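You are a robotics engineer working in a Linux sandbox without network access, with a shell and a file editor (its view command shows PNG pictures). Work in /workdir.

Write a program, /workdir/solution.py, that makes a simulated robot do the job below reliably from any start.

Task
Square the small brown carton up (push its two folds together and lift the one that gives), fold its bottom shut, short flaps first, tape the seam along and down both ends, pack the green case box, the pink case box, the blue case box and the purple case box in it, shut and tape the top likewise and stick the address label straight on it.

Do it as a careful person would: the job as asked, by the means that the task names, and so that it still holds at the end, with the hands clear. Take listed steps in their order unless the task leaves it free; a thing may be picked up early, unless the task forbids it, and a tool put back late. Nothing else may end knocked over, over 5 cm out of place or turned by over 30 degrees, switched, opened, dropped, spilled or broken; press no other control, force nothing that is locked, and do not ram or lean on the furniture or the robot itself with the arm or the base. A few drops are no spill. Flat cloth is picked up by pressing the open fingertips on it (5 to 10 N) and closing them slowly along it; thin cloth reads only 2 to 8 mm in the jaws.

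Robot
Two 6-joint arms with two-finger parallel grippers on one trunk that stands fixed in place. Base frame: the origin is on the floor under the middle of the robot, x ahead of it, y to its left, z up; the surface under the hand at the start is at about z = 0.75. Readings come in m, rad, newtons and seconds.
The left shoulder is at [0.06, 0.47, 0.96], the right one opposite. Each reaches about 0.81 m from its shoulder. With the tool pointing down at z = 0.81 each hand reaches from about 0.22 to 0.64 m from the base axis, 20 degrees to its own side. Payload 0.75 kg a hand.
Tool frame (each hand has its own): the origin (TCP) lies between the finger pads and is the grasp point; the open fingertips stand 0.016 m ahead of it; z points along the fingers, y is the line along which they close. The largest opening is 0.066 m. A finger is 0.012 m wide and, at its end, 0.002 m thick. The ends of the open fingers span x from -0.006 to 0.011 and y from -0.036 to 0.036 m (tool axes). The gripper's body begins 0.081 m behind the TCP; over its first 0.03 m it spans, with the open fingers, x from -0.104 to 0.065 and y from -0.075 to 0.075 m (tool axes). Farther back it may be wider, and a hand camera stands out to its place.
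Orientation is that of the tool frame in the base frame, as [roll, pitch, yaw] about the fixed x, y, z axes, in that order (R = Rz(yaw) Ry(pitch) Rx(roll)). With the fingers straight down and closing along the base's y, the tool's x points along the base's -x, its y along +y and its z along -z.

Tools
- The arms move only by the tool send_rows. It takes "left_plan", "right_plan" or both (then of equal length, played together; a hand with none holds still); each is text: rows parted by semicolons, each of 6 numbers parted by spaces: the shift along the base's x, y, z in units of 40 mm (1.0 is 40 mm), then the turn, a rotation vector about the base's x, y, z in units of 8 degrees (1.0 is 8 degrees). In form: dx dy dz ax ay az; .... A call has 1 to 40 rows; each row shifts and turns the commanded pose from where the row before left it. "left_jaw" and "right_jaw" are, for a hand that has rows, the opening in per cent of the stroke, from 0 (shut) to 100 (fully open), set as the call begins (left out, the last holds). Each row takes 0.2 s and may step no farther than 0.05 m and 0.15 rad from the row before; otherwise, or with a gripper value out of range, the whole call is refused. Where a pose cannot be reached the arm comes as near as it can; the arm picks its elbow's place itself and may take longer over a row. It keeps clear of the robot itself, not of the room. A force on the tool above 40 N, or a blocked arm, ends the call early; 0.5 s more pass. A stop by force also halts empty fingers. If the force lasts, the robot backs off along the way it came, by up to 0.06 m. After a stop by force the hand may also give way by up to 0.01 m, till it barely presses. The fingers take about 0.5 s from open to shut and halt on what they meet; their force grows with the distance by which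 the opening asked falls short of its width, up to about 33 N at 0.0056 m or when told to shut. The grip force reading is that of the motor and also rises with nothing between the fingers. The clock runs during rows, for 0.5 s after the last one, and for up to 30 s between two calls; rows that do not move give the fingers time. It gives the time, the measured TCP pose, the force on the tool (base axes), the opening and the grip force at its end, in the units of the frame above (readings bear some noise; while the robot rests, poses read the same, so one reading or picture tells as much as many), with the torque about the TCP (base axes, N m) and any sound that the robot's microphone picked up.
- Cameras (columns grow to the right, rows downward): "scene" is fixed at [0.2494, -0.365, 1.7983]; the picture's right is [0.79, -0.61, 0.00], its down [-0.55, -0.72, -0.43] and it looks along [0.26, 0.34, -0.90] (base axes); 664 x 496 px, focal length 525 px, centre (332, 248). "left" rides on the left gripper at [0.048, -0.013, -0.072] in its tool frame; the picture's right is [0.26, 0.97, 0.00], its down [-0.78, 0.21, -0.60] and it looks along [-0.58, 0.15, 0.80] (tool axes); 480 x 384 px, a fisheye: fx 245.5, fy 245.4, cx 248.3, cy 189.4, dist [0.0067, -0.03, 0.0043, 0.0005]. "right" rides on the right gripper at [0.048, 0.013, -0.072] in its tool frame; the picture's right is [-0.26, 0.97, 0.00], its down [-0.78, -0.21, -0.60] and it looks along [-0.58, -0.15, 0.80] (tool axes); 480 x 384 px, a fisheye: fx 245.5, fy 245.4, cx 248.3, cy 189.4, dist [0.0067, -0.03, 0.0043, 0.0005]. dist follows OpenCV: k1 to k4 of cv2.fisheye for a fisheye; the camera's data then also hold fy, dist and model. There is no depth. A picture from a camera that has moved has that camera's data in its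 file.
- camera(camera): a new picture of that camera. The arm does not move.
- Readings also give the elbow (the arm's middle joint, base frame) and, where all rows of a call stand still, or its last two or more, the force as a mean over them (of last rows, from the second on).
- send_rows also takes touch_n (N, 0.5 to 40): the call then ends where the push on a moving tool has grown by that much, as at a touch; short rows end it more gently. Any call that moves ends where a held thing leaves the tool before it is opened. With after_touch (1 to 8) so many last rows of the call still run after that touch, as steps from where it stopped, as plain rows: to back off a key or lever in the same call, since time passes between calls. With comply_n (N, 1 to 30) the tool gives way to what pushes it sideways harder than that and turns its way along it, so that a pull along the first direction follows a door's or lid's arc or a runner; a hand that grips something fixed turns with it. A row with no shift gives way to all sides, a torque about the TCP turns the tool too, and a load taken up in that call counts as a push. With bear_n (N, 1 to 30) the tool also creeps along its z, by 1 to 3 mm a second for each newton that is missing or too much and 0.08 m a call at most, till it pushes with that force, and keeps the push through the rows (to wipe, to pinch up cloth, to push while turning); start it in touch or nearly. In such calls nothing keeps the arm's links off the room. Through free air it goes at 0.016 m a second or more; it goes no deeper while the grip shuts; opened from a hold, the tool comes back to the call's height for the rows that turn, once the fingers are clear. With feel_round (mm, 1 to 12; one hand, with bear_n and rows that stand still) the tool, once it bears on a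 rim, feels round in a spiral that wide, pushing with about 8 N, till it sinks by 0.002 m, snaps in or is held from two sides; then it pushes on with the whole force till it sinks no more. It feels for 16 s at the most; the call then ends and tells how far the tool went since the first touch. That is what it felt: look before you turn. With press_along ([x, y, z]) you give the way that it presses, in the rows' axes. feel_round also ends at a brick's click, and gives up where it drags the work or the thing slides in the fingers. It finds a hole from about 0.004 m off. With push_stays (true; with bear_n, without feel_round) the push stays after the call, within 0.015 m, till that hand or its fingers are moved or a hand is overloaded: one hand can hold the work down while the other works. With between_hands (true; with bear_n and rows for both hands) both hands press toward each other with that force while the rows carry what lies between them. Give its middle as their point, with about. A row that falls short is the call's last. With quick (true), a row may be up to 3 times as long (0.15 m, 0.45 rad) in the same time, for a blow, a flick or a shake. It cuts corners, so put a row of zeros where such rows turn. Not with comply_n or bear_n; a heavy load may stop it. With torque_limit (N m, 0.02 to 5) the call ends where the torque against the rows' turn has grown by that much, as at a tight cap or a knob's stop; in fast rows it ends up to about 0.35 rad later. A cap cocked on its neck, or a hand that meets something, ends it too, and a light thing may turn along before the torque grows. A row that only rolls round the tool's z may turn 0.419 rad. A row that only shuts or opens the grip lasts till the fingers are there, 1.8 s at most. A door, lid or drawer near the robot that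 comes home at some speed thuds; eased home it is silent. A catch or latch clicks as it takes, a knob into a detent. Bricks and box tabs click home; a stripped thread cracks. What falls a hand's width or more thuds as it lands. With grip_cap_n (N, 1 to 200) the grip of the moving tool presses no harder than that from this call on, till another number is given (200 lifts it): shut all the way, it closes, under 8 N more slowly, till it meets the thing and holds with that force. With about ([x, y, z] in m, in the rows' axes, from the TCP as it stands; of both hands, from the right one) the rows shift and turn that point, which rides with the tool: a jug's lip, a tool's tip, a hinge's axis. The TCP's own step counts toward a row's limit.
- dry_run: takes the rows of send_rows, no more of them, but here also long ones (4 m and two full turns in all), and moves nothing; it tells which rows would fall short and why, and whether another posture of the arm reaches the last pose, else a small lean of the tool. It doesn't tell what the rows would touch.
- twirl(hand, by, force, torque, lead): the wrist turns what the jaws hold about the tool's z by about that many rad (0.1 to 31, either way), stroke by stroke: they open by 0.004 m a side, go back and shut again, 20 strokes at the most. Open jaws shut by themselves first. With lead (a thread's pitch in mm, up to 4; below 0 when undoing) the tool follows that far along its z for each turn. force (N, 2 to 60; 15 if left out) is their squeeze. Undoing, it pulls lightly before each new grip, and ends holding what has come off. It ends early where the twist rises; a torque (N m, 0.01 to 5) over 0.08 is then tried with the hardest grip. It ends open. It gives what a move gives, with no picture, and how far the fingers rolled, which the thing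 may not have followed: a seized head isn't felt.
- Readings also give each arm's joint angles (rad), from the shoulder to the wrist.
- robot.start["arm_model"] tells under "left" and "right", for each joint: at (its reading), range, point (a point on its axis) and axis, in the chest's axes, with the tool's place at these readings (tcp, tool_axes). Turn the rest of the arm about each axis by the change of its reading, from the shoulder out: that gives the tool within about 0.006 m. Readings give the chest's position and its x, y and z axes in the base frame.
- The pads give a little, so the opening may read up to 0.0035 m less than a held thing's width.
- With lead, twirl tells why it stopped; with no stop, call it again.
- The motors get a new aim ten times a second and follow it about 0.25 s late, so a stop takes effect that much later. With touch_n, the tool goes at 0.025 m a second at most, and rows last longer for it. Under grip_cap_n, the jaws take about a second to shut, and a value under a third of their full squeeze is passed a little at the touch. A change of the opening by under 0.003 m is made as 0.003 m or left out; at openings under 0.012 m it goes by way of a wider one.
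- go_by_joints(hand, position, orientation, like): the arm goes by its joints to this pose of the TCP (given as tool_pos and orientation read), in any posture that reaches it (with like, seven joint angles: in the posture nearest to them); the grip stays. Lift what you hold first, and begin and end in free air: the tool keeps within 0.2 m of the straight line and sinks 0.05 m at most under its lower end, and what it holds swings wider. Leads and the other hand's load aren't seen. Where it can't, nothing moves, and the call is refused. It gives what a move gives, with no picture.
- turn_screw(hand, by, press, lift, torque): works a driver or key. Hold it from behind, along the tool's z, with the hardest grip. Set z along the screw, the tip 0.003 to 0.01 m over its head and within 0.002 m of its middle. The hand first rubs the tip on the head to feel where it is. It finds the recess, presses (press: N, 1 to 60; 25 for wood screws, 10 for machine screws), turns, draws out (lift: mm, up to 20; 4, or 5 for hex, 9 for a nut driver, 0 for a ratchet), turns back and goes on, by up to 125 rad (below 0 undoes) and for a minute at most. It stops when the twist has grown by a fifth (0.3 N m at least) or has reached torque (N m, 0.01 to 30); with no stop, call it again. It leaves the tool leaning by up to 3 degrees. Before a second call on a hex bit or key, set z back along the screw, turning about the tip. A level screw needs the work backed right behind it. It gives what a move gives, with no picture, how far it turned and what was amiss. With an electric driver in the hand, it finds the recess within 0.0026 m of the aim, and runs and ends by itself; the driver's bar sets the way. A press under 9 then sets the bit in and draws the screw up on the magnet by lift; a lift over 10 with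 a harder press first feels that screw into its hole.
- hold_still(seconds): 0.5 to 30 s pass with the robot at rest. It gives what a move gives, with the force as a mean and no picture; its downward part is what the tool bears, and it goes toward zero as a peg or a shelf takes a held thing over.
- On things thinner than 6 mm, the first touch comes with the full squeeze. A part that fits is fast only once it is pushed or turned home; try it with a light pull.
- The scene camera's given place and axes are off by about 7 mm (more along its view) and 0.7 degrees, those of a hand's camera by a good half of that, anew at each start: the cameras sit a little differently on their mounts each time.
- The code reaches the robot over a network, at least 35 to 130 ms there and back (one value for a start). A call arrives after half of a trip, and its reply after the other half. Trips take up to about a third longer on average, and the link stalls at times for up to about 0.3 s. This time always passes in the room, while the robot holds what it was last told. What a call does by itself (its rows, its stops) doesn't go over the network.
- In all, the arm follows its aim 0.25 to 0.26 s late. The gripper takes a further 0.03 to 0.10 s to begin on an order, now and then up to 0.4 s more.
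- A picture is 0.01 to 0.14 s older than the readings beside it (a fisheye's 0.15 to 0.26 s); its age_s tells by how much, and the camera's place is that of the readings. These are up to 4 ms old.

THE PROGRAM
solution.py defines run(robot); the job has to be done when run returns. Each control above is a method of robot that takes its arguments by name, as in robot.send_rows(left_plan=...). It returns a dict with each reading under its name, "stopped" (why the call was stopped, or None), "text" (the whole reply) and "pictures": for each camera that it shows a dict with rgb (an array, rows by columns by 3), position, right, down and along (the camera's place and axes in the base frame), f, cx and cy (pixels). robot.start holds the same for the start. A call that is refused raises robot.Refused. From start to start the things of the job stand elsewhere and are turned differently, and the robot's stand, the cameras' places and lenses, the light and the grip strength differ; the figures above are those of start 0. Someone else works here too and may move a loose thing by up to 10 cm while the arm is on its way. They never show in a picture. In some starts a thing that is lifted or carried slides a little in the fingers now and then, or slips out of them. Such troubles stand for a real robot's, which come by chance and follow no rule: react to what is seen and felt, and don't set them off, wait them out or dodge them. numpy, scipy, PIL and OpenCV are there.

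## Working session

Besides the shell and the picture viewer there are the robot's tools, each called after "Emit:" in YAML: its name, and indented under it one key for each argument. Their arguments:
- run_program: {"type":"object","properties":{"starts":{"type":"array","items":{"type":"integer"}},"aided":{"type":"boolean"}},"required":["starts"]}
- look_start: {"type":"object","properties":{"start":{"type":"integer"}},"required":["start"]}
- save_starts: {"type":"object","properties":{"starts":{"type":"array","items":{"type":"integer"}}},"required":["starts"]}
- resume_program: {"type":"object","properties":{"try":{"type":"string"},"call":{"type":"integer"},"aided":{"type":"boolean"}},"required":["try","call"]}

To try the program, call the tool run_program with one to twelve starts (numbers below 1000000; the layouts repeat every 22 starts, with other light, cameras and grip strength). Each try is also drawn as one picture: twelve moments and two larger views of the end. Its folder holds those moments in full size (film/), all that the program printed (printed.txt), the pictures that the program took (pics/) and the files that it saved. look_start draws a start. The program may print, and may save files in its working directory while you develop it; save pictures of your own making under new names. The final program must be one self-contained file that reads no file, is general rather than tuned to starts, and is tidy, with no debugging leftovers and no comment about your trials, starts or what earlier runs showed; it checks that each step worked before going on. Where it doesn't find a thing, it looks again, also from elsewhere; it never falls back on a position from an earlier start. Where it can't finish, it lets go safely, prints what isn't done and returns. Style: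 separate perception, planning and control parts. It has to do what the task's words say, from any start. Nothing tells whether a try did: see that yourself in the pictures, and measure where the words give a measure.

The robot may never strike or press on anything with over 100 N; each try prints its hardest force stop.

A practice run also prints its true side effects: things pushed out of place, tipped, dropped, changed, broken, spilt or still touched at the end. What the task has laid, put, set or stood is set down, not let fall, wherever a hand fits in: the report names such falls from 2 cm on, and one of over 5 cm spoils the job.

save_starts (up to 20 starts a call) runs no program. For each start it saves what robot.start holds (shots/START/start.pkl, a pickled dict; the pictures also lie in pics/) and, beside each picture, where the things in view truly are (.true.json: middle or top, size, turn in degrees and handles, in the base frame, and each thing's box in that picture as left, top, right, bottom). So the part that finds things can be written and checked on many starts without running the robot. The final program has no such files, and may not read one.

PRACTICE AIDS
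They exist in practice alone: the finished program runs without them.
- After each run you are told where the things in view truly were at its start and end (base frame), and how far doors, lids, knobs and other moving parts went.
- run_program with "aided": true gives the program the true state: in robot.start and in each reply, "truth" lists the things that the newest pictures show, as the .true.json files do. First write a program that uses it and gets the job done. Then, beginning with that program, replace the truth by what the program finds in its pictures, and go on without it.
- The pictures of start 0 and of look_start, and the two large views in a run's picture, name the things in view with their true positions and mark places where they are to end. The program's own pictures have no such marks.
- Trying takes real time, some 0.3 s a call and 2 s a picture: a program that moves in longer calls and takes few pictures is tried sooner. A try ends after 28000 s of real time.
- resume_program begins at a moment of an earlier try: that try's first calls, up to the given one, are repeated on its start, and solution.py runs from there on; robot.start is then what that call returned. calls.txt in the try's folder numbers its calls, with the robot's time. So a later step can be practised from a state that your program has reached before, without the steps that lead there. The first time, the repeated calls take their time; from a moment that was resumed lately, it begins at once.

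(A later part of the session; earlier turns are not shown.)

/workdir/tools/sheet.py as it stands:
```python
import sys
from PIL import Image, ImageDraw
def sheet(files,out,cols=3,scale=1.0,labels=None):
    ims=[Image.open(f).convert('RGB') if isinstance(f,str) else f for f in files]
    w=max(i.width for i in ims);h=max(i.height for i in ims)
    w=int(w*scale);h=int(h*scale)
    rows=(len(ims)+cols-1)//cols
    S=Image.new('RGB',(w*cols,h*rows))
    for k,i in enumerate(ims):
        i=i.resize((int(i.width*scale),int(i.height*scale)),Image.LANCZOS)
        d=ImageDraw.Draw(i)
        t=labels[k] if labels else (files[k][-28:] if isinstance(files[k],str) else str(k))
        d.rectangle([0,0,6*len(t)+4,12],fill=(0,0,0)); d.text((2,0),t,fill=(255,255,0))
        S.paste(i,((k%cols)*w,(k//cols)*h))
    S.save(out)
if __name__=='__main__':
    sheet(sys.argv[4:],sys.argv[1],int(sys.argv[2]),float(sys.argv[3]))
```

View /workdir/view/a.png

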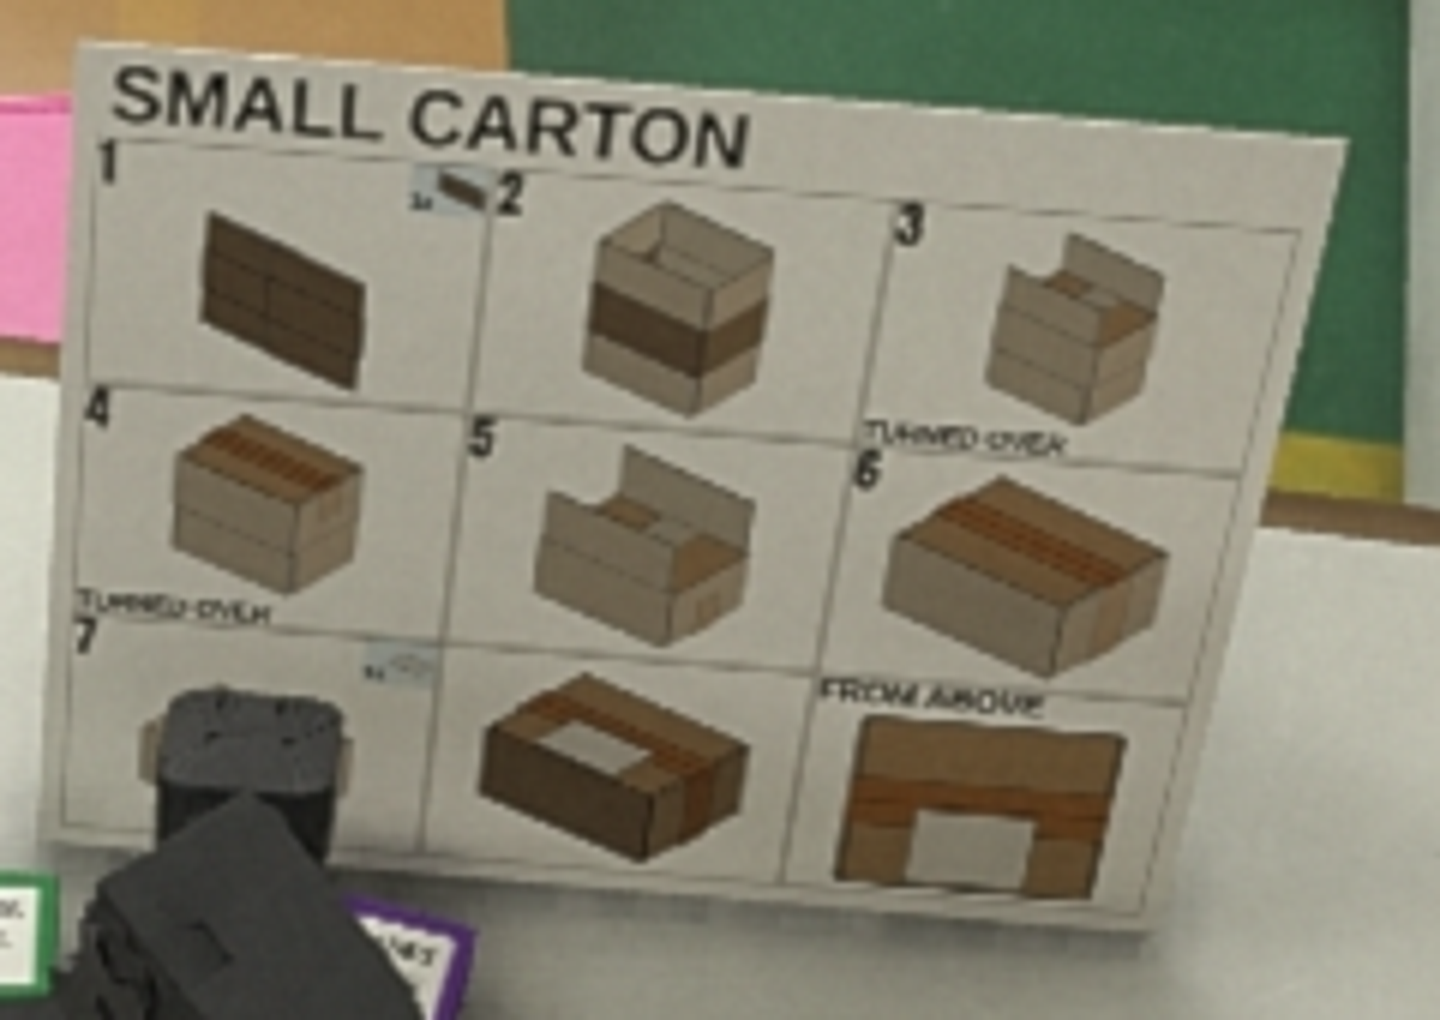

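View /workdir/view/b.png

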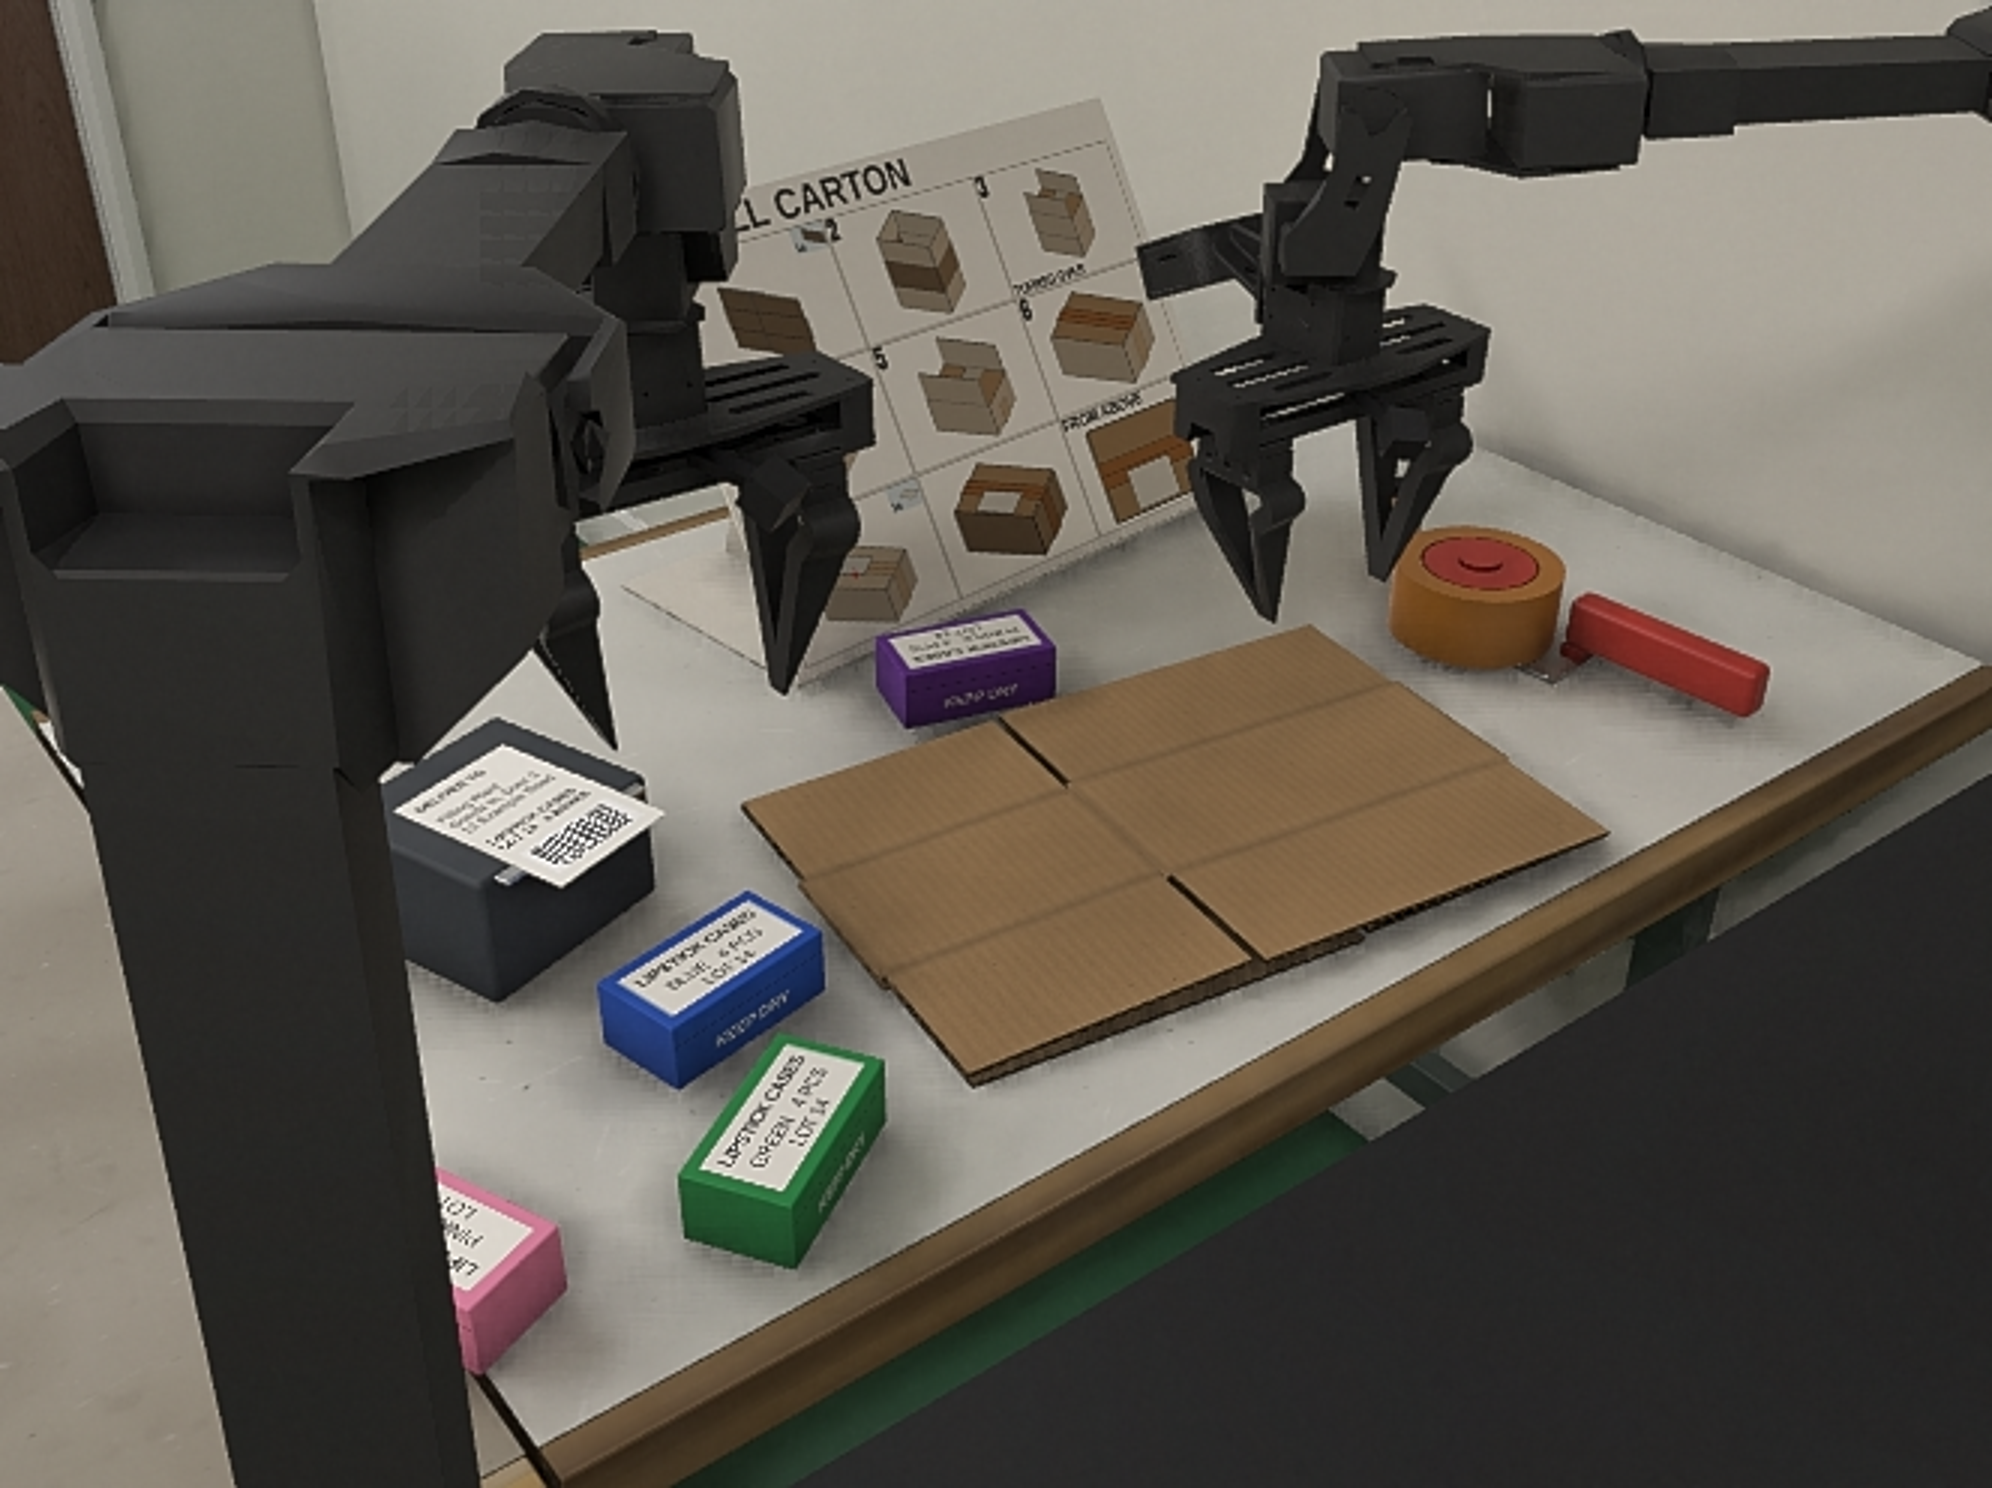

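```bash
cd /workdir; cat > tools/tab.py <<'EOF'
import json,pickle,numpy as np
names=set()
for s in range(24):
    T={}
    for c in ['scene','left','right']:
        for t in json.load(open(f'shots/{s}/pics/000_{c}.true.json'))['things']:
            T[t['name']]=t; names.add(t['name'])
    st=pickle.load(open(f'shots/{s}/start.pkl','rb'))
    def f(n,k='centre'):
        t=T.get(n)
        if not t: return '-'
        return '%s %.0f'%(' '.join('%.3f'%v for v in t[k][:2]),t.get('yaw',0))
    sc=st['pictures']['scene']
    print(s,'C',f('small brown carton inside','top'),T['small brown carton inside']['size'],T['small brown carton inside']['top'][2],'|',' | '.join(n[0]+':'+f(n) for n in ['green case box','pink case box','blue case box','purple case box','label feeder','red tape gun']))
    print('     cam',np.round(sc['position'],2),sc['f'],st['arm_model']['left']['point'][1][1],st['chest position'][2], np.round(st['left_tool_pos'],2),np.round(st['right_tool_pos'],2), T.get('green case box',{}).get('size'),T.get('red tape gun',{}).get('size'),T.get('label feeder',{}).get('foot_top_z'))
print(names)
EOF
python3 tools/tab.py
```

```text
0 C 0.453 -0.054 -92 [0.228, 0.158] 0.838 | g:0.535 0.256 -120 | p:0.374 0.186 5 | b:0.501 0.141 14 | p:0.690 -0.155 26 | l:0.680 0.106 -76 | r:-
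     cam [ 0.25 -0.36  1.8 ] 524.9 0.47 0.96 [0.38 0.18 1.  ] [ 0.33 -0.12  1.03] [0.1, 0.054, 0.038] None [0.75, 0.825]
1 C 0.435 -0.085 -90 [0.228, 0.158] 0.838 | g:0.346 0.102 -41 | p:0.376 0.240 170 | b:0.487 0.139 90 | p:0.692 -0.273 -83 | l:0.651 0.160 -90 | r:0.499 -0.503 5
     cam [ 0.32 -0.12  1.84] 529.5 0.47 0.9601 [0.32 0.15 1.06] [ 0.38 -0.18  1.01] [0.1, 0.054, 0.038] [0.307, 0.125, 0.058] [0.75, 0.825]
2 C 0.427 -0.042 -107 [0.228, 0.158] 0.838 | g:0.392 0.154 98 | p:0.309 0.292 46 | b:0.506 0.171 63 | p:0.628 -0.281 67 | l:0.673 0.168 -60 | r:-
     cam [0.22 0.   1.82] 490.5 0.47 0.9601 [0.36 0.21 1.05] [ 0.34 -0.1   1.04] [0.1, 0.054, 0.038] None [0.75, 0.825]
3 C 0.392 -0.067 -93 [0.228, 0.158] 0.838 | g:0.385 0.203 4 | p:0.504 0.169 -90 | b:0.620 0.096 49 | p:0.657 -0.251 134 | l:- | r:-
     cam [0.3  0.26 1.74] 444.2 0.47 0.9597 [0.32 0.15 1.05] [ 0.33 -0.14  1.06] [0.1, 0.054, 0.038] None None
4 C 0.379 -0.279 -83 [0.228, 0.158] 0.838 | g:0.354 -0.101 -177 | p:0.322 0.063 -89 | b:0.494 0.013 -60 | p:0.634 -0.129 -96 | l:- | r:0.449 -0.653 5
     cam [0.07 0.2  2.01] 575.0 0.47 0.9602 [0.38 0.64 1.03] [ 0.37 -0.3   1.01] [0.1, 0.054, 0.038] [0.307, 0.125, 0.058] None
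5 C 0.372 -0.055 -91 [0.228, 0.158] 0.838 | g:0.323 0.170 -17 | p:0.305 0.282 -92 | b:0.470 0.200 -138 | p:0.638 0.110 177 | l:0.649 0.225 -84 | r:-
     cam [ 0.3  -0.16  1.83] 514.6 0.47 0.9598 [0.34 0.24 1.08] [ 0.35 -0.05  0.96] [0.1, 0.054, 0.038] None [0.75, 0.825]
6 C 0.435 -0.035 -90 [0.228, 0.158] 0.838 | g:0.347 0.157 0 | p:0.393 0.293 163 | b:0.502 0.210 -87 | p:0.699 -0.167 71 | l:0.651 0.210 -90 | r:-
     cam [ 0.31 -0.26  1.81] 538.0 0.47 0.9602 [0.37 0.2  1.04] [ 0.35 -0.06  0.99] [0.1, 0.054, 0.038] None [0.75, 0.825]
7 C 0.420 0.017 -103 [0.228, 0.158] 0.838 | g:0.406 0.201 83 | p:0.347 0.336 -52 | b:0.530 0.302 -90 | p:0.649 -0.229 103 | l:0.656 0.237 -113 | r:0.499 -0.403 5
     cam [ 0.3  -0.03  1.85] 507.5 0.47 0.96 [0.35 0.23 1.07] [ 0.35 -0.06  0.96] [0.1, 0.054, 0.038] [0.307, 0.125, 0.058] [0.75, 0.825]
8 C 0.437 -0.008 -107 [0.228, 0.158] 0.838 | g:0.451 0.189 -3 | p:0.299 0.241 -93 | b:0.458 0.324 115 | p:0.654 -0.245 -114 | l:0.625 0.218 -69 | r:-
     cam [0.26 0.24 1.83] 415.6 0.47 0.9599 [0.31 0.18 1.08] [ 0.35 -0.06  0.99] [0.1, 0.054, 0.038] None [0.75, 0.825]
9 C 0.380 -0.051 -92 [0.228, 0.158] 0.838 | g:0.452 0.158 160 | p:0.320 0.205 -113 | b:0.462 0.270 -177 | p:0.609 -0.240 -79 | l:0.666 0.203 -59 | r:-
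     cam [ 0.25 -0.12  1.82] 546.4 0.47 0.9601 [0.35 0.22 1.  ] [ 0.33 -0.13  1.02] [0.1, 0.054, 0.038] None [0.75, 0.825]
10 C 0.450 -0.041 -98 [0.228, 0.158] 0.838 | g:0.376 0.189 -57 | p:0.411 0.342 22 | b:0.493 0.157 -77 | p:0.672 -0.129 75 | l:- | r:-
     cam [-0.22  0.52  1.39] 681.4 0.47 0.9599 [0.35 0.23 1.04] [ 0.34 -0.08  0.99] [0.1, 0.054, 0.038] None None
11 C 0.394 -0.092 -72 [0.228, 0.158] 0.838 | g:0.424 0.127 76 | p:0.428 0.249 7 | b:0.560 0.272 -70 | p:0.692 -0.267 123 | l:0.633 0.119 -114 | r:-
     cam [ 0.32 -0.23  1.8 ] 529.6 0.47 0.9598 [0.36 0.22 0.98] [ 0.28 -0.09  1.09] [0.1, 0.054, 0.038] None [0.75, 0.825]
12 C 0.424 -0.045 -100 [0.228, 0.158] 0.838 | g:0.321 0.163 154 | p:0.347 0.341 16 | b:0.507 0.170 -122 | p:0.644 -0.156 162 | l:0.679 0.159 -104 | r:0.449 -0.453 5
     cam [0.27 0.07 1.87] 494.0 0.47 0.9601 [0.31 0.17 1.04] [ 0.34 -0.09  1.01] [0.1, 0.054, 0.038] [0.307, 0.125, 0.058] [0.75, 0.825]
13 C 0.374 -0.094 -75 [0.228, 0.158] 0.838 | g:0.511 0.144 -108 | p:0.373 0.130 -22 | b:0.533 0.284 -180 | p:0.701 -0.221 -95 | l:0.675 0.091 -105 | r:-
     cam [0.29 0.11 1.82] 438.4 0.47 0.9599 [0.37 0.19 1.03] [ 0.38 -0.18  0.99] [0.1, 0.054, 0.038] None [0.75, 0.825]
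14 C 0.353 -0.083 -85 [0.228, 0.158] 0.838 | g:0.372 0.122 -8 | p:0.373 0.234 -117 | b:0.524 0.132 -166 | p:0.609 -0.181 92 | l:- | r:-
     cam [ 0.27 -0.    1.85] 485.1 0.47 0.96 [0.31 0.17 1.05] [ 0.27 -0.1   1.08] [0.1, 0.054, 0.038] None None
15 C 0.367 -0.042 -85 [0.228, 0.158] 0.838 | g:0.324 0.158 -41 | p:0.325 0.305 165 | b:0.479 0.199 -59 | p:0.632 -0.219 -74 | l:0.669 0.137 -58 | r:-
     cam [0.1  0.1  2.17] 616.1 0.47 0.96 [0.36 0.22 1.04] [ 0.28 -0.09  1.07] [0.1, 0.054, 0.038] None [0.75, 0.825]
16 C 0.415 -0.173 -90 [0.228, 0.158] 0.838 | g:0.390 0.063 2 | p:0.453 0.234 -22 | b:0.534 0.054 -83 | p:0.717 -0.238 101 | l:- | r:-
     cam [0.12 0.09 1.94] 482.1 0.47 0.9598 [0.35 0.69 0.96] [ 0.32 -0.15  1.06] [0.1, 0.054, 0.038] None None
17 C 0.380 -0.095 -95 [0.228, 0.158] 0.838 | g:0.477 0.099 101 | p:0.351 0.094 -13 | b:0.623 -0.092 108 | p:0.674 -0.346 163 | l:- | r:0.499 -0.503 5
     cam [0.29 0.16 1.81] 456.5 0.47 0.96 [0.28 0.09 1.06] [ 0.35 -0.23  0.99] [0.1, 0.054, 0.038] [0.307, 0.125, 0.058] None
18 C 0.369 -0.052 -89 [0.228, 0.158] 0.838 | g:0.315 0.153 -59 | p:0.319 0.289 113 | b:0.426 0.177 79 | p:0.669 -0.143 -80 | l:0.678 0.144 -63 | r:-
     cam [ 0.18 -0.03  1.82] 559.1 0.47 0.96 [0.37 0.19 0.98] [ 0.27 -0.1   1.07] [0.1, 0.054, 0.038] None [0.75, 0.825]
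19 C 0.385 -0.235 -90 [0.228, 0.158] 0.838 | g:0.637 -0.144 -103 | p:0.326 0.017 -121 | b:0.474 0.044 -118 | p:0.651 -0.359 -3 | l:0.601 0.010 -90 | r:-
     cam [ 0.28 -0.13  1.82] 420.3 0.47 0.96 [0.28 0.05 1.05] [ 0.33 -0.26  1.06] [0.1, 0.054, 0.038] None [0.75, 0.825]
20 C 0.382 -0.193 -83 [0.228, 0.158] 0.838 | g:0.603 -0.073 -84 | p:0.295 0.065 91 | b:0.377 0.007 85 | p:0.615 -0.221 -99 | l:0.589 0.090 -62 | r:-
     cam [-0.12 -0.23  2.07] 681.4 0.47 0.96 [0.28 0.07 1.05] [ 0.37 -0.2   1.04] [0.1, 0.054, 0.038] None [0.75, 0.825]
21 C 0.394 -0.045 -92 [0.228, 0.158] 0.838 | g:0.419 0.154 -12 | p:0.450 0.256 90 | b:0.645 0.072 144 | p:0.649 -0.115 -88 | l:- | r:-
     cam [ 0.26 -0.02  1.79] 630.4 0.47 0.96 [0.31 0.17 1.09] [ 0.27 -0.1   1.07] [0.1, 0.054, 0.038] None None
22 C 0.453 -0.054 -92 [0.228, 0.158] 0.838 | g:0.535 0.256 -120 | p:0.374 0.186 5 | b:0.501 0.141 14 | p:0.690 -0.155 26 | l:0.680 0.106 -76 | r:-
     cam [0.   0.51 1.55] 681.4 0.47 0.9598 [0.44 0.29 1.01] [ 0.32 -0.14  1.04] [0.1, 0.054, 0.038] None [0.75, 0.825]
23 C 0.435 -0.085 -90 [0.228, 0.158] 0.838 | g:0.346 0.102 -41 | p:0.376 0.240 170 | b:0.487 0.139 90 | p:0.692 -0.273 -83 | l:0.651 0.160 -90 | r:-
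     cam [0.14 0.12 2.16] 603.8 0.47 0.96 [0.37 0.2  1.04] [ 0.28 -0.09  1.05] [0.1, 0.054, 0.038] None [0.75, 0.825]
{'pink case box', 'address label', 'small brown carton right bottom flap', 'small brown carton front bottom flap', 'small brown carton back wall', 'green case box', 'small brown carton back top flap', 'small brown carton left top flap', 'blue case box', 'purple case box', 'small brown carton left bottom flap', 'small brown carton left wall', 'label feeder', 'small brown carton', 'small brown carton inside', 'small brown carton front top flap', 'red tape gun', 'small brown carton back bottom flap'}
```

```bash
mkdir -p /workdir/src /workdir/exp; cd /workdir; cat > src/base.py <<'EOF'
import math
import numpy as np
import cv2
from scipy.spatial.transform import Rotation as Rot

def unit(v):
    v=np.asarray(v,float); return v/np.linalg.norm(v)
def rot(axis,a): return Rot.from_rotvec(unit(axis)*a).as_matrix()
def rx(a): c,s=math.cos(a),math.sin(a); return np.array([[1,0,0],[0,c,-s],[0,s,c]])
def ry(a): c,s=math.cos(a),math.sin(a); return np.array([[c,0,s],[0,1,0],[-s,0,c]])
def rz(a): c,s=math.cos(a),math.sin(a); return np.array([[c,-s,0],[s,c,0],[0,0,1]])
def rotvec(R): return Rot.from_matrix(R).as_rotvec()
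def frame(z,y=None,x=None):
    z=unit(z)
    if y is not None:
        y=np.asarray(y,float); y=unit(y-z*(y@z)); x=np.cross(y,z)
    else:
        x=np.asarray(x,float); x=unit(x-z*(x@z)); y=np.cross(z,x)
    return np.column_stack([x,y,z])
D=math.radians
SIDE={'left':1,'right':-1}
LINK_TO_TOOL=np.array([[0,0,1],[0,1,0],[-1,0,0.]])
QMIN=np.array([-3.054,-1.815,0.035,-3.054,-1.832,-3.054]);QMAX=np.array([3.054,1.2217,3.106,3.054,2.199,3.054])
def shoulder(h): return np.array([0.06,0.47*SIDE[h],0.96])
def fk(h,q,full=False):
    s=-SIDE[h]
    R1=rz(s*q[0]); R2=R1@ry(q[1]); e=shoulder(h)+R2@[0.06,0,0.3]
    R3=R2@ry(q[2]-math.pi/2); w=e+R3[:,0]*0.3
    R4=R3@rx(s*q[3]); R5=R4@ry(q[4]); R6=R5@rx(s*q[5]); p=w+R6[:,0]*0.2
    if full:
        return p,R6@LINK_TO_TOOL,[shoulder(h),shoulder(h),e,w,w,w],[s*R1[:,2],R1[:,1],R1[:,1],s*R3[:,0],R4[:,1],s*R5[:,0]]
    return p,R6@LINK_TO_TOOL
def wrap(a): return (a+math.pi)%(2*math.pi)-math.pi
def ik(h,p,R):
    s=-SIDE[h]; w=np.asarray(p)-0.2*R[:,2]-shoulder(h)
    hd=math.atan2(w[1],w[0]); r=math.hypot(w[0],w[1]); d=math.hypot(r,w[2]); a=math.hypot(.06,.3); b=.3
    if d>a+b-1e-6: return []
    el=math.atan2(w[2],r)+math.acos((a*a+d*d-b*b)/(2*a*d))
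    q2=math.pi/2-el-math.atan2(.06,.3)
    q3=math.atan2(a*math.sin(el)-w[2],r-a*math.cos(el))+math.pi/2-q2
    M=(rz(hd)@ry(q2+q3-math.pi/2)).T@R@LINK_TO_TOOL.T
    out=[]
    for g in (1,-1):
        q5=g*math.acos(np.clip(M[0,0],-1,1)); q4=math.atan2(g*M[1,0],-g*M[2,0]); q6=math.atan2(g*M[0,1],g*M[0,2])
        q=np.array([s*hd,q2,q3,s*q4,q5,s*q6])
        if (q>=QMIN).all() and (q<=QMAX).all(): out.append(q)
    return out
EOF
cat > src/dev.py <<'EOF'
import json,pickle
from PIL import Image
np.set_printoptions(precision=4,suppress=True,linewidth=160)
class Bot:
    def __init__(s,robot):
        s.r=robot; s.last=robot.start; s.cmd={h:s.pose(h) for h in SIDE}; s.log=[]; s.n=0; s.truth={}
        s.take(robot.start,'start')
    def take(s,r,tag=''):
        if 'left_tool_pos' in r: s.last=r
        t=r.get('truth')
        if t:
            for x in (t['things'] if isinstance(t,dict) else t): s.truth[x['name']]=x
        s.log.append((tag,{k:v for k,v in r.items()},{h:s.cmd[h] for h in SIDE}))
    def pose(s,h):
        return np.array(s.last[h+'_tool_pos'],float),Rot.from_euler('xyz',s.last[h+'_orientation']).as_matrix()
    def q(s,h): return np.delete(np.array(s.last[h+'_joint angles']),2)
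    def move(s,left=None,right=None,v=0.02,w=0.1,n=None,hold=0,tag='',**kw):
        """left/right: (p,R) or list of them"""
        g={h:([t] if isinstance(t,tuple) else t) for h,t in (('left',left),('right',right)) if t is not None}
        K=max(len(t) for t in g.values()) ; rows={h:[] for h in g}; cur={h:s.cmd[h] for h in g}
        for k in range(K):
            st={}
            for h in g:
                p,R=g[h][min(k,len(g[h])-1)]; p=cur[h][0] if p is None else np.array(p,float); R=cur[h][1] if R is None else R
                st[h]=(p-cur[h][0],rotvec(R@cur[h][1].T)); cur[h]=(p,R)
            m=n or max(1,max(math.ceil(max(np.linalg.norm(a)/v,np.linalg.norm(b)/w)-1e-6) for a,b in st.values()))
            for h in g: rows[h]+=[np.r_[st[h][0]/m/0.04,st[h][1]/m/D(8)]]*m
        for h in g: rows[h]+=[np.zeros(6)]*hold
        N=len(rows[h])
        for i in range(0,N,40):
            a={h+'_plan':'; '.join(' '.join('%.5f'%x for x in r) for r in rows[h][i:i+40]) for h in g}
            r=s.r.send_rows(**a,**kw)
            if r['stopped']: break
        for h in g: s.cmd[h]=cur[h]
        s.take(r,tag)
        if r['stopped']:
            print('  STOP',r['stopped'])
            for h in g: s.cmd[h]=s.pose(h)
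        s.show(tag,list(g))
        return r
    def show(s,tag,hs=SIDE):
        for h in hs:
            p,R=s.pose(h)
            print('%-8s t%.1f'%(tag,s.last['time_s']),h[0],p,'e_mm',np.round((p-s.cmd[h][0])*1e3,1),'e_deg',np.round(np.degrees(rotvec(R@s.cmd[h][1].T)),1),'F',s.last[h+'_contact_force'],'g',s.last[h+'_finger_gap'],s.last[h+'_finger_force'])
    def cam(s,c,tag=''):
        r=s.r.camera(camera=c); s.take(r,tag); return r['pictures'][c]
    def save(s): pickle.dump(s.log,open('log.pkl','wb'))
DOWN=frame([0,0,-1],y=[0,1,0])
EOF
cat > mk.sh <<'EOF'
#!/bin/bash
cd /workdir; cat src/base.py src/dev.py "$@" > solution.py; python3 -m py_compile solution.py
EOF
chmod +x mk.sh
cat > exp/e1.py <<'EOF'
def run(robot):
    import os,time
    print(os.getcwd(),os.listdir('.'), os.cpu_count())
    b=Bot(robot)
    print(robot.start.keys(), type(robot.start.get('truth')))
    print([m for m in dir(robot) if not m.startswith('_')])
    for h in SIDE:
        p,R=fk(h,b.q(h)); print(p,b.pose(h)[0],ik(h,p,R),b.q(h))
    t0=time.time()
    r=b.move(right=([0.42,-0.50,0.95],DOWN),left=([0.35,0.3,1.0],DOWN),tag='a'); print(r['text'], r['pictures'].keys(), time.time()-t0)
    r=b.move(right=(None,None),tag='zero')
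    r=b.move(right=(None,None),tag='zero')
    r=b.move(right=(None,None),n=5,tag='zero5');print(r['text'])
    r=robot.camera(camera='right'); print(r['text'],r.keys()); b.take(r)
    b.cam('scene')
    b.move(right=([0.56,-0.50,0.88],DOWN),tag='b'); b.cam('right')
    b.move(right=([0.60,-0.50,0.85],frame([0.3,0,-1],y=[0,1,0])),tag='b'); b.cam('right')
    b.move(right=([0.60,-0.48,0.85],frame([0.3,0,-1],y=[1,0,0])),tag='c'); b.cam('right')
    b.move(right=([0.56,-0.48,0.9],DOWN),tag='b')
    b.move(right=([0.60,-0.55,0.84],frame([0.3,0,-1],y=[-1,0,0])),tag='c'); b.cam('right')
    b.move(right=([0.50,-0.58,0.84],frame([0.0,0,-1],y=[-1,0,0])),tag='c'); b.cam('right')
    b.move(right=([0.40,-0.52,0.86],DOWN),tag='c'); b.cam('right')
    b.move(right=([0.4,-0.4,1.0],DOWN),tag='c')
    b.move(right=([0.68,-0.3,0.98],frame([1,0.2,-1],y=[0,1,0])),tag='c'); b.cam('right')
    print(time.time()-t0)
    b.save()
EOF
./mk.sh exp/e1.py
```

```text
(no output)
```

Emit:
run_program:
  starts: [1]
  aided: true

```text
start 1: the program ran to its end; ended at 35 s after 22 calls; force stops 0; side effects: none; picture: runs/003_start1/film.png
truly, at the start (base frame, m): green case box middle [0.346, 0.102, 0.769], turned -41.0 degrees; small brown carton inside top [0.435, -0.085, 0.838], turned -90.0 degrees; pink case box middle [0.376, 0.24, 0.769], turned 170.0 degrees; blue case box middle [0.487, 0.139, 0.769], turned 90.0 degrees; purple case box middle [0.692, -0.273, 0.769], turned -83.0 degrees; address label middle [0.625, 0.16, 0.825], turned -90.0 degrees; small brown carton back bottom flap middle [0.386, -0.255, 0.762], turned to 0.0 degrees (shut 90.0, open 0.0); small brown carton front bottom flap middle [0.386, -0.085, 0.752], turned to 0.0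 degrees (shut 90.0, open 0.0); small brown carton back wall middle [0.48, -0.255, 0.762], turned to 178.0 degrees (shut 90.0, open 0.0); small brown carton left bottom flap middle [0.39, -0.05, 0.759], turned to 0.0 degrees (shut 90.0, open 0.0); small brown carton left wall middle [0.48, -0.05, 0.759], turned to 2.0 degrees (shut 90.0, open 0.0); small brown carton back top flap middle [0.574, -0.255, 0.762], turned to 0.0 degrees (shut 90.0, open 0.0); small brown carton front top flap middle [0.574, -0.085, 0.752], turned to 0.0 degrees (shut 90.0, open 0.0); small brown carton left top flap middle [0.57, -0.05, 0.759], turned to 0.0 degrees (shut 90.0, open 0.0); red tape gun middle [0.499, -0.503, 0.779], turned 5.0 degrees; label feeder middle [0.651, 0.16, 0.787], turned -90.0 degrees
truly, at the end (base frame, m): green case box middle [0.346, 0.102, 0.769], turned -41.0 degrees; small brown carton inside top [0.435, -0.085, 0.838], turned -90.0 degrees; pink case box middle [0.376, 0.24, 0.769], turned 170.0 degrees; blue case box middle [0.487, 0.139, 0.769], turned 90.0 degrees; purple case box middle [0.692, -0.273, 0.769], turned -83.0 degrees; address label middle [0.625, 0.16, 0.825], turned -90.0 degrees; small brown carton back top flap middle [0.574, -0.255, 0.762], turned to 0.0 degrees (shut 90.0, open 0.0); leaflet middle [0.869, -0.22, 0.883], turned -90.0 degrees; small brown carton back wall middle [0.48, -0.255, 0.762], turned to 178.0 degrees (shut 90.0, open 0.0); red tape gun middle [0.499, -0.503, 0.779], turned 5.0 degrees; small brown carton front top flap middle [0.574, -0.085, 0.752], turned to 0.0 degrees (shut 90.0, open 0.0); small brown carton left top flap middle [0.57, -0.05, 0.759], turned to 0.0 degrees (shut 90.0, open 0.0);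 small brown carton back bottom flap middle [0.386, -0.255, 0.762], turned to 0.0 degrees (shut 90.0, open 0.0); small brown carton left wall middle [0.48, -0.05, 0.759], turned to 2.0 degrees (shut 90.0, open 0.0); label feeder middle [0.651, 0.16, 0.787], turned -90.0 degrees; small brown carton left bottom flap middle [0.39, -0.05, 0.759], turned to 0.0 degrees (shut 90.0, open 0.0)
truly, parts that move: small brown carton back bottom flap turns from 90 (shut) to 0 (open) degrees: 0 at the start, 0 to 0 on the way, 0 at the end; small brown carton front bottom flap turns from 90 (shut) to 0 (open) degrees: 0 at the start, 0 to 0 on the way, 0 at the end; small brown carton back wall turns from 90 (shut) to 0 (open) degrees: 178 at the start, 178 to 178 on the way, 178 at the end; small brown carton left bottom flap turns from 90 (shut) to 0 (open) degrees: 0 at the start, 0 to 0 on the way, 0 at the end; small brown carton left wall turns from 90 (shut) to 0 (open) degrees: 2 at the start, 2 to 2 on the way, 2 at the end; small brown carton back top flap turns from 90 (shut) to 0 (open) degrees: 0 at the start, 0 to 0 on the way, 0 at the end; small brown carton front top flap turns from 90 (shut) to 0 (open) degrees: 0 at the start, 0 to 0 on the way, 0 at the end; small brown carton left top flap turns from 90 (shut) to 0 (open) degrees: 0 at the start, 0 to 0 on the way, 0 at the end
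, 0.0001, 0.9601]
chest axes: [[1.0, 0.0, 0.0], [0.0, 1.0, 0.0], [0.0, 0.0, 1.0]] dict_keys([]) 2.122053384780884
zero     t4.8 r [ 0.4169 -0.4962  0.9571] e_mm [-3.1  3.8  7.1] e_deg [ 0.5 -0.1 -0.1] F [-2.6, 1.4, 2.1] g 0.0659 0.0
zero     t5.5 r [ 0.4169 -0.4962  0.9571] e_mm [-3.1  3.8  7.1] e_deg [ 0.5 -0.1 -0.1] F [-3.4, 0.2, 1.5] g 0.0659 0.0
zero5    t7.1 r [ 0.417  -0.4963  0.957 ] e_mm [-3.   3.7  7. ] e_deg [ 0.5 -0.1 -0.1] F [-3.4, 0.6, 1.9] g 0.0659 0.1
time_s: 7.1
left_tool_pos: [0.3506, 0.3015, 0.997]
left_orientation: [3.138, -0.01, 3.138]
left_contact_force: [7.3, -3.9, 1.4]
left_mean force: [7.27, -4.55, 1.93]
left_moment: [0.14, 0.12, 0.0]
left_finger_gap: 0.0659
left_finger_force: 0.1
left_joint angles: [0.524, -0.047, 0.0, 1.838, 0.003, 1.361, 0.518]
left_elbow: [0.0992, 0.4469, 1.2619]
right_tool_pos: [0.417, -0.4963, 0.957]
right_orientation: [3.133, 0.002, 3.14]
right_contact_force: [-3.4, 0.6, 1.9]
right_mean force: [-2.69, 1.03, 1.33]
right_moment: [-0.07, 0.19, -0.02]
right_finger_gap: 0.0659
right_finger_force: 0.1
right_joint angles: [-0.079, 0.052, 0.0, 1.859, 0.01, 1.232, -0.082]
right_elbow: [0.135, -0.4759, 1.2569]
right joints allow a turn about the tool's z of: [3.142, -2.967]
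chest position: [0.0, 0.0001, 0.9601]
chest axes: [[1.0, 0.0, 0.0], [0.0, 1.0, 0.0], [0.0, 0.0, 1.0]]
taken dict_keys(['stopped', 'text', 'taken', 'truth', 'pictures'])
b        t9.4 r [ 0.5546 -0.5014  0.8804] e_mm [-5.4 -1.4  0.4] e_deg [0.6 0.3 0. ] F [-12.2, 0.5, -2.0] g 0.0659 0.1
b        t10.6 r [ 0.5951 -0.4997  0.8494] e_mm [-4.9  0.3 -0.6] e_deg [0.7 0.8 0. ] F [7.1, -0.6, 1.3] g 0.0659 0.1
c        t14.4 r [ 0.5963 -0.4815  0.847 ] e_mm [-3.7 -1.5 -3. ] e_deg [-0.8  0.4 -0.1] F [-4.7, -0.4, -0.1] g 0.0659 0.0
b        t18.5 r [ 0.5548 -0.4809  0.8888] e_mm [ -5.2  -0.9 -11.2] e_deg [ 1.1  1.6 -0.8] F [-6.1, 0.1, -3.8] g 0.0659 0.0
c        t22.3 r [ 0.5969 -0.5493  0.8439] e_mm [-3.1  0.7  3.9] e_deg [0.8 1.7 0. ] F [0.2, 0.5, 2.4] g 0.0659 0.1
c        t24.3 r [ 0.4964 -0.5785  0.8291] e_mm [ -3.6   1.5 -10.9] e_deg [ 1.5  2.6 -0.1] F [10.0, -1.8, -3.2] g 0.0659 0.1
c        t28.2 r [ 0.3993 -0.5217  0.8561] e_mm [-0.7 -1.7 -3.9] e_deg [1.1 1.  0.1] F [9.9, -1.9, -1.8] g 0.0659 0.1
c        t30.9 r [ 0.3971 -0.4018  0.9909] e_mm [-2.9 -1.8 -9.1] e_deg [ 0.7  1.5 -0.3] F [-0.7, -0.7, -5.7] g 0.0659 0.0
c        t34.4 r [ 0.6759 -0.3033  0.9746] e_mm [-4.1 -3.3 -5.4] e_deg [0.4 1.1 0.3] F [-11.9, -4.7, -1.4] g 0.0659 0.1
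23.06987953186035
```

```bash
cd /workdir; ls runs runs/003_start1 runs/003_start1/*/ ; head -c 2500 runs/003_start1/printed.txt; cat runs/003_start1/calls.txt | cut -c1-150 | head -8; python3 tools/sheet.py view/a.png 3 1.35 runs/003_start1/pics/*right.png
```

```text
runs:
003_start1

runs/003_start1:
calls.txt
film
film.png
log.pkl
pics
printed.txt
solution.py

runs/003_start1/film/:
00_0s.png
01_6s.png
02_6s.png
03_7s.png
04_14s.png
05_14s.png
06_22s.png
07_22s.png
08_28s.png
09_34s.png
10_34s.png
11_35s.png

runs/003_start1/pics/:
000_left.json
000_left.png
000_right.json
000_right.png
000_scene.json
000_scene.png
006_right.json
006_right.png
007_scene.json
007_scene.png
009_right.json
009_right.png
011_right.json
011_right.png
014_right.json
014_right.png
018_right.json
018_right.png
020_right.json
020_right.png
023_right.json
023_right.png
027_right.json
027_right.png
/workdir/runs/003_start1 ['.link', 'solution.py', 'printed.txt', 'pics'] 2
dict_keys(['stopped', 'text', 'time_s', 'left_tool_pos', 'left_orientation', 'left_contact_force', 'left_moment', 'left_finger_gap', 'left_finger_force', 'left_joint angles', 'left_elbow', 'right_tool_pos', 'right_orientation', 'right_contact_force', 'right_moment', 'right_finger_gap', 'right_finger_force', 'right_joint angles', 'right_elbow', 'chest position', 'chest axes', 'truth', 'pictures', 'arm_model']) <class 'list'>
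['Refused', 'start']
[0.3229 0.1474 1.0584] [0.3226 0.1475 1.0587] [array([ 0.888,  0.204,  1.311, -0.002,  1.641,  0.887])] [ 0.888  0.204  1.311 -0.002  1.641  0.887]
[ 0.3775 -0.1801  1.0091] [ 0.3772 -0.1803  1.01  ] [array([0.74 , 0.257, 1.4  , 0.   , 1.501, 0.738])] [0.74  0.257 1.4   0.    1.501 0.738]
a        t4.0 l [0.3508 0.3006 0.9974] e_mm [ 0.8  0.6 -2.6] e_deg [ 0.2  0.6 -0.3] F [8.2, -5.6, 1.8] g 0.0659 0.1
a        t4.0 r [ 0.4168 -0.4958  0.9573] e_mm [-3.2  4.2  7.3] e_deg [ 0.5 -0.1 -0. ] F [-4.6, 0.4, 1.6] g 0.0659 0.0
time_s: 4.0
left_tool_pos: [0.3508, 0.3006, 0.9974]
left_orientation: [3.138, -0.01, 3.137]
left_contact_force: [8.2, -5.6, 1.8]
left_moment: [0.2, 0.2, -0.02]
left_finger_gap: 0.0659
left_finger_force: 0.1
left_joint angles: [0.525, -0.045, 0.0, 1.834, 0.003, 1.363, 0.52]
left_elbow: [0.1, 0.4469, 1.2621]
right_tool_pos: [0.4168, -0.4958, 0.9573]
right_orientation: [3.133, 0.002, 3.141]
right_contact_force: [-4.6, 0.4, 1.6]
right_moment: [-0.04, 0.2, -0.02]
right_finger_gap: 0.0659
right_finger_force: 0.0
right_joint angles: [-0.077, 0.051, 0.0, 1.859, 0.009, 1.232, -0.08]
right_elbow: [0.134, -0.476, 1.2568]
left joints allow a turn about the tool's z of: [3.491, -2.443]
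right joints allow a turn about the tool's z of: [3.142, -2.967]
chest position: [0.0, 0.0001, 0.9601]
chest axes: [[1.0, 0.0, 0.0], [0.0, 1.0, 0.0], [0.0, 0.0, 1.0]] dict_keys([]) 2.122053384780884
zero     t4.8 r [ 0.4169 -0.4962  0.9571] e_mm [-3.1  3.8  7.1] e_deg [ 0.5 -0.1 -0.1] F [-2.6, 1.4, 2.1] g 0.0659 0.0
zero     t5.5 r [ 0.4169 -0.4962  0.9571] e_mm [-3.1  3.8  7.1] e_deg [ 0.5 -0.1 -0.1] F [-3.4, 0.2, 1.5] g 0.0659 0.0
zero5    t7.1 r [ 0.417  -0.4963  0.957 ] e_mm [-3.   3.7  7. ] e_deg [ 0.5 -0.1 -0.1] F [-3.4, 0.6, 1.9] g 0.0659 0.1
time_s: 7.1
left_tool_pos: [0.3506, 0.3015, 0.997]
left_orientation: [3.138, -0.01, 3.138]
left_contact_force: [7.3, -3.9, 1.4]
left_mean force: [7.27, -4.55, 1.93]
left_moment: [0.14, 0.12, 0.0]
left_finger_gap: 1 4.0 s send_rows
2 4.8 s send_rows
3 5.5 s send_rows
4 7.1 s send_rows
5 7.1 s camera
6 7.2 s camera
7 9.4 s send_rows
8 9.4 s camera
```

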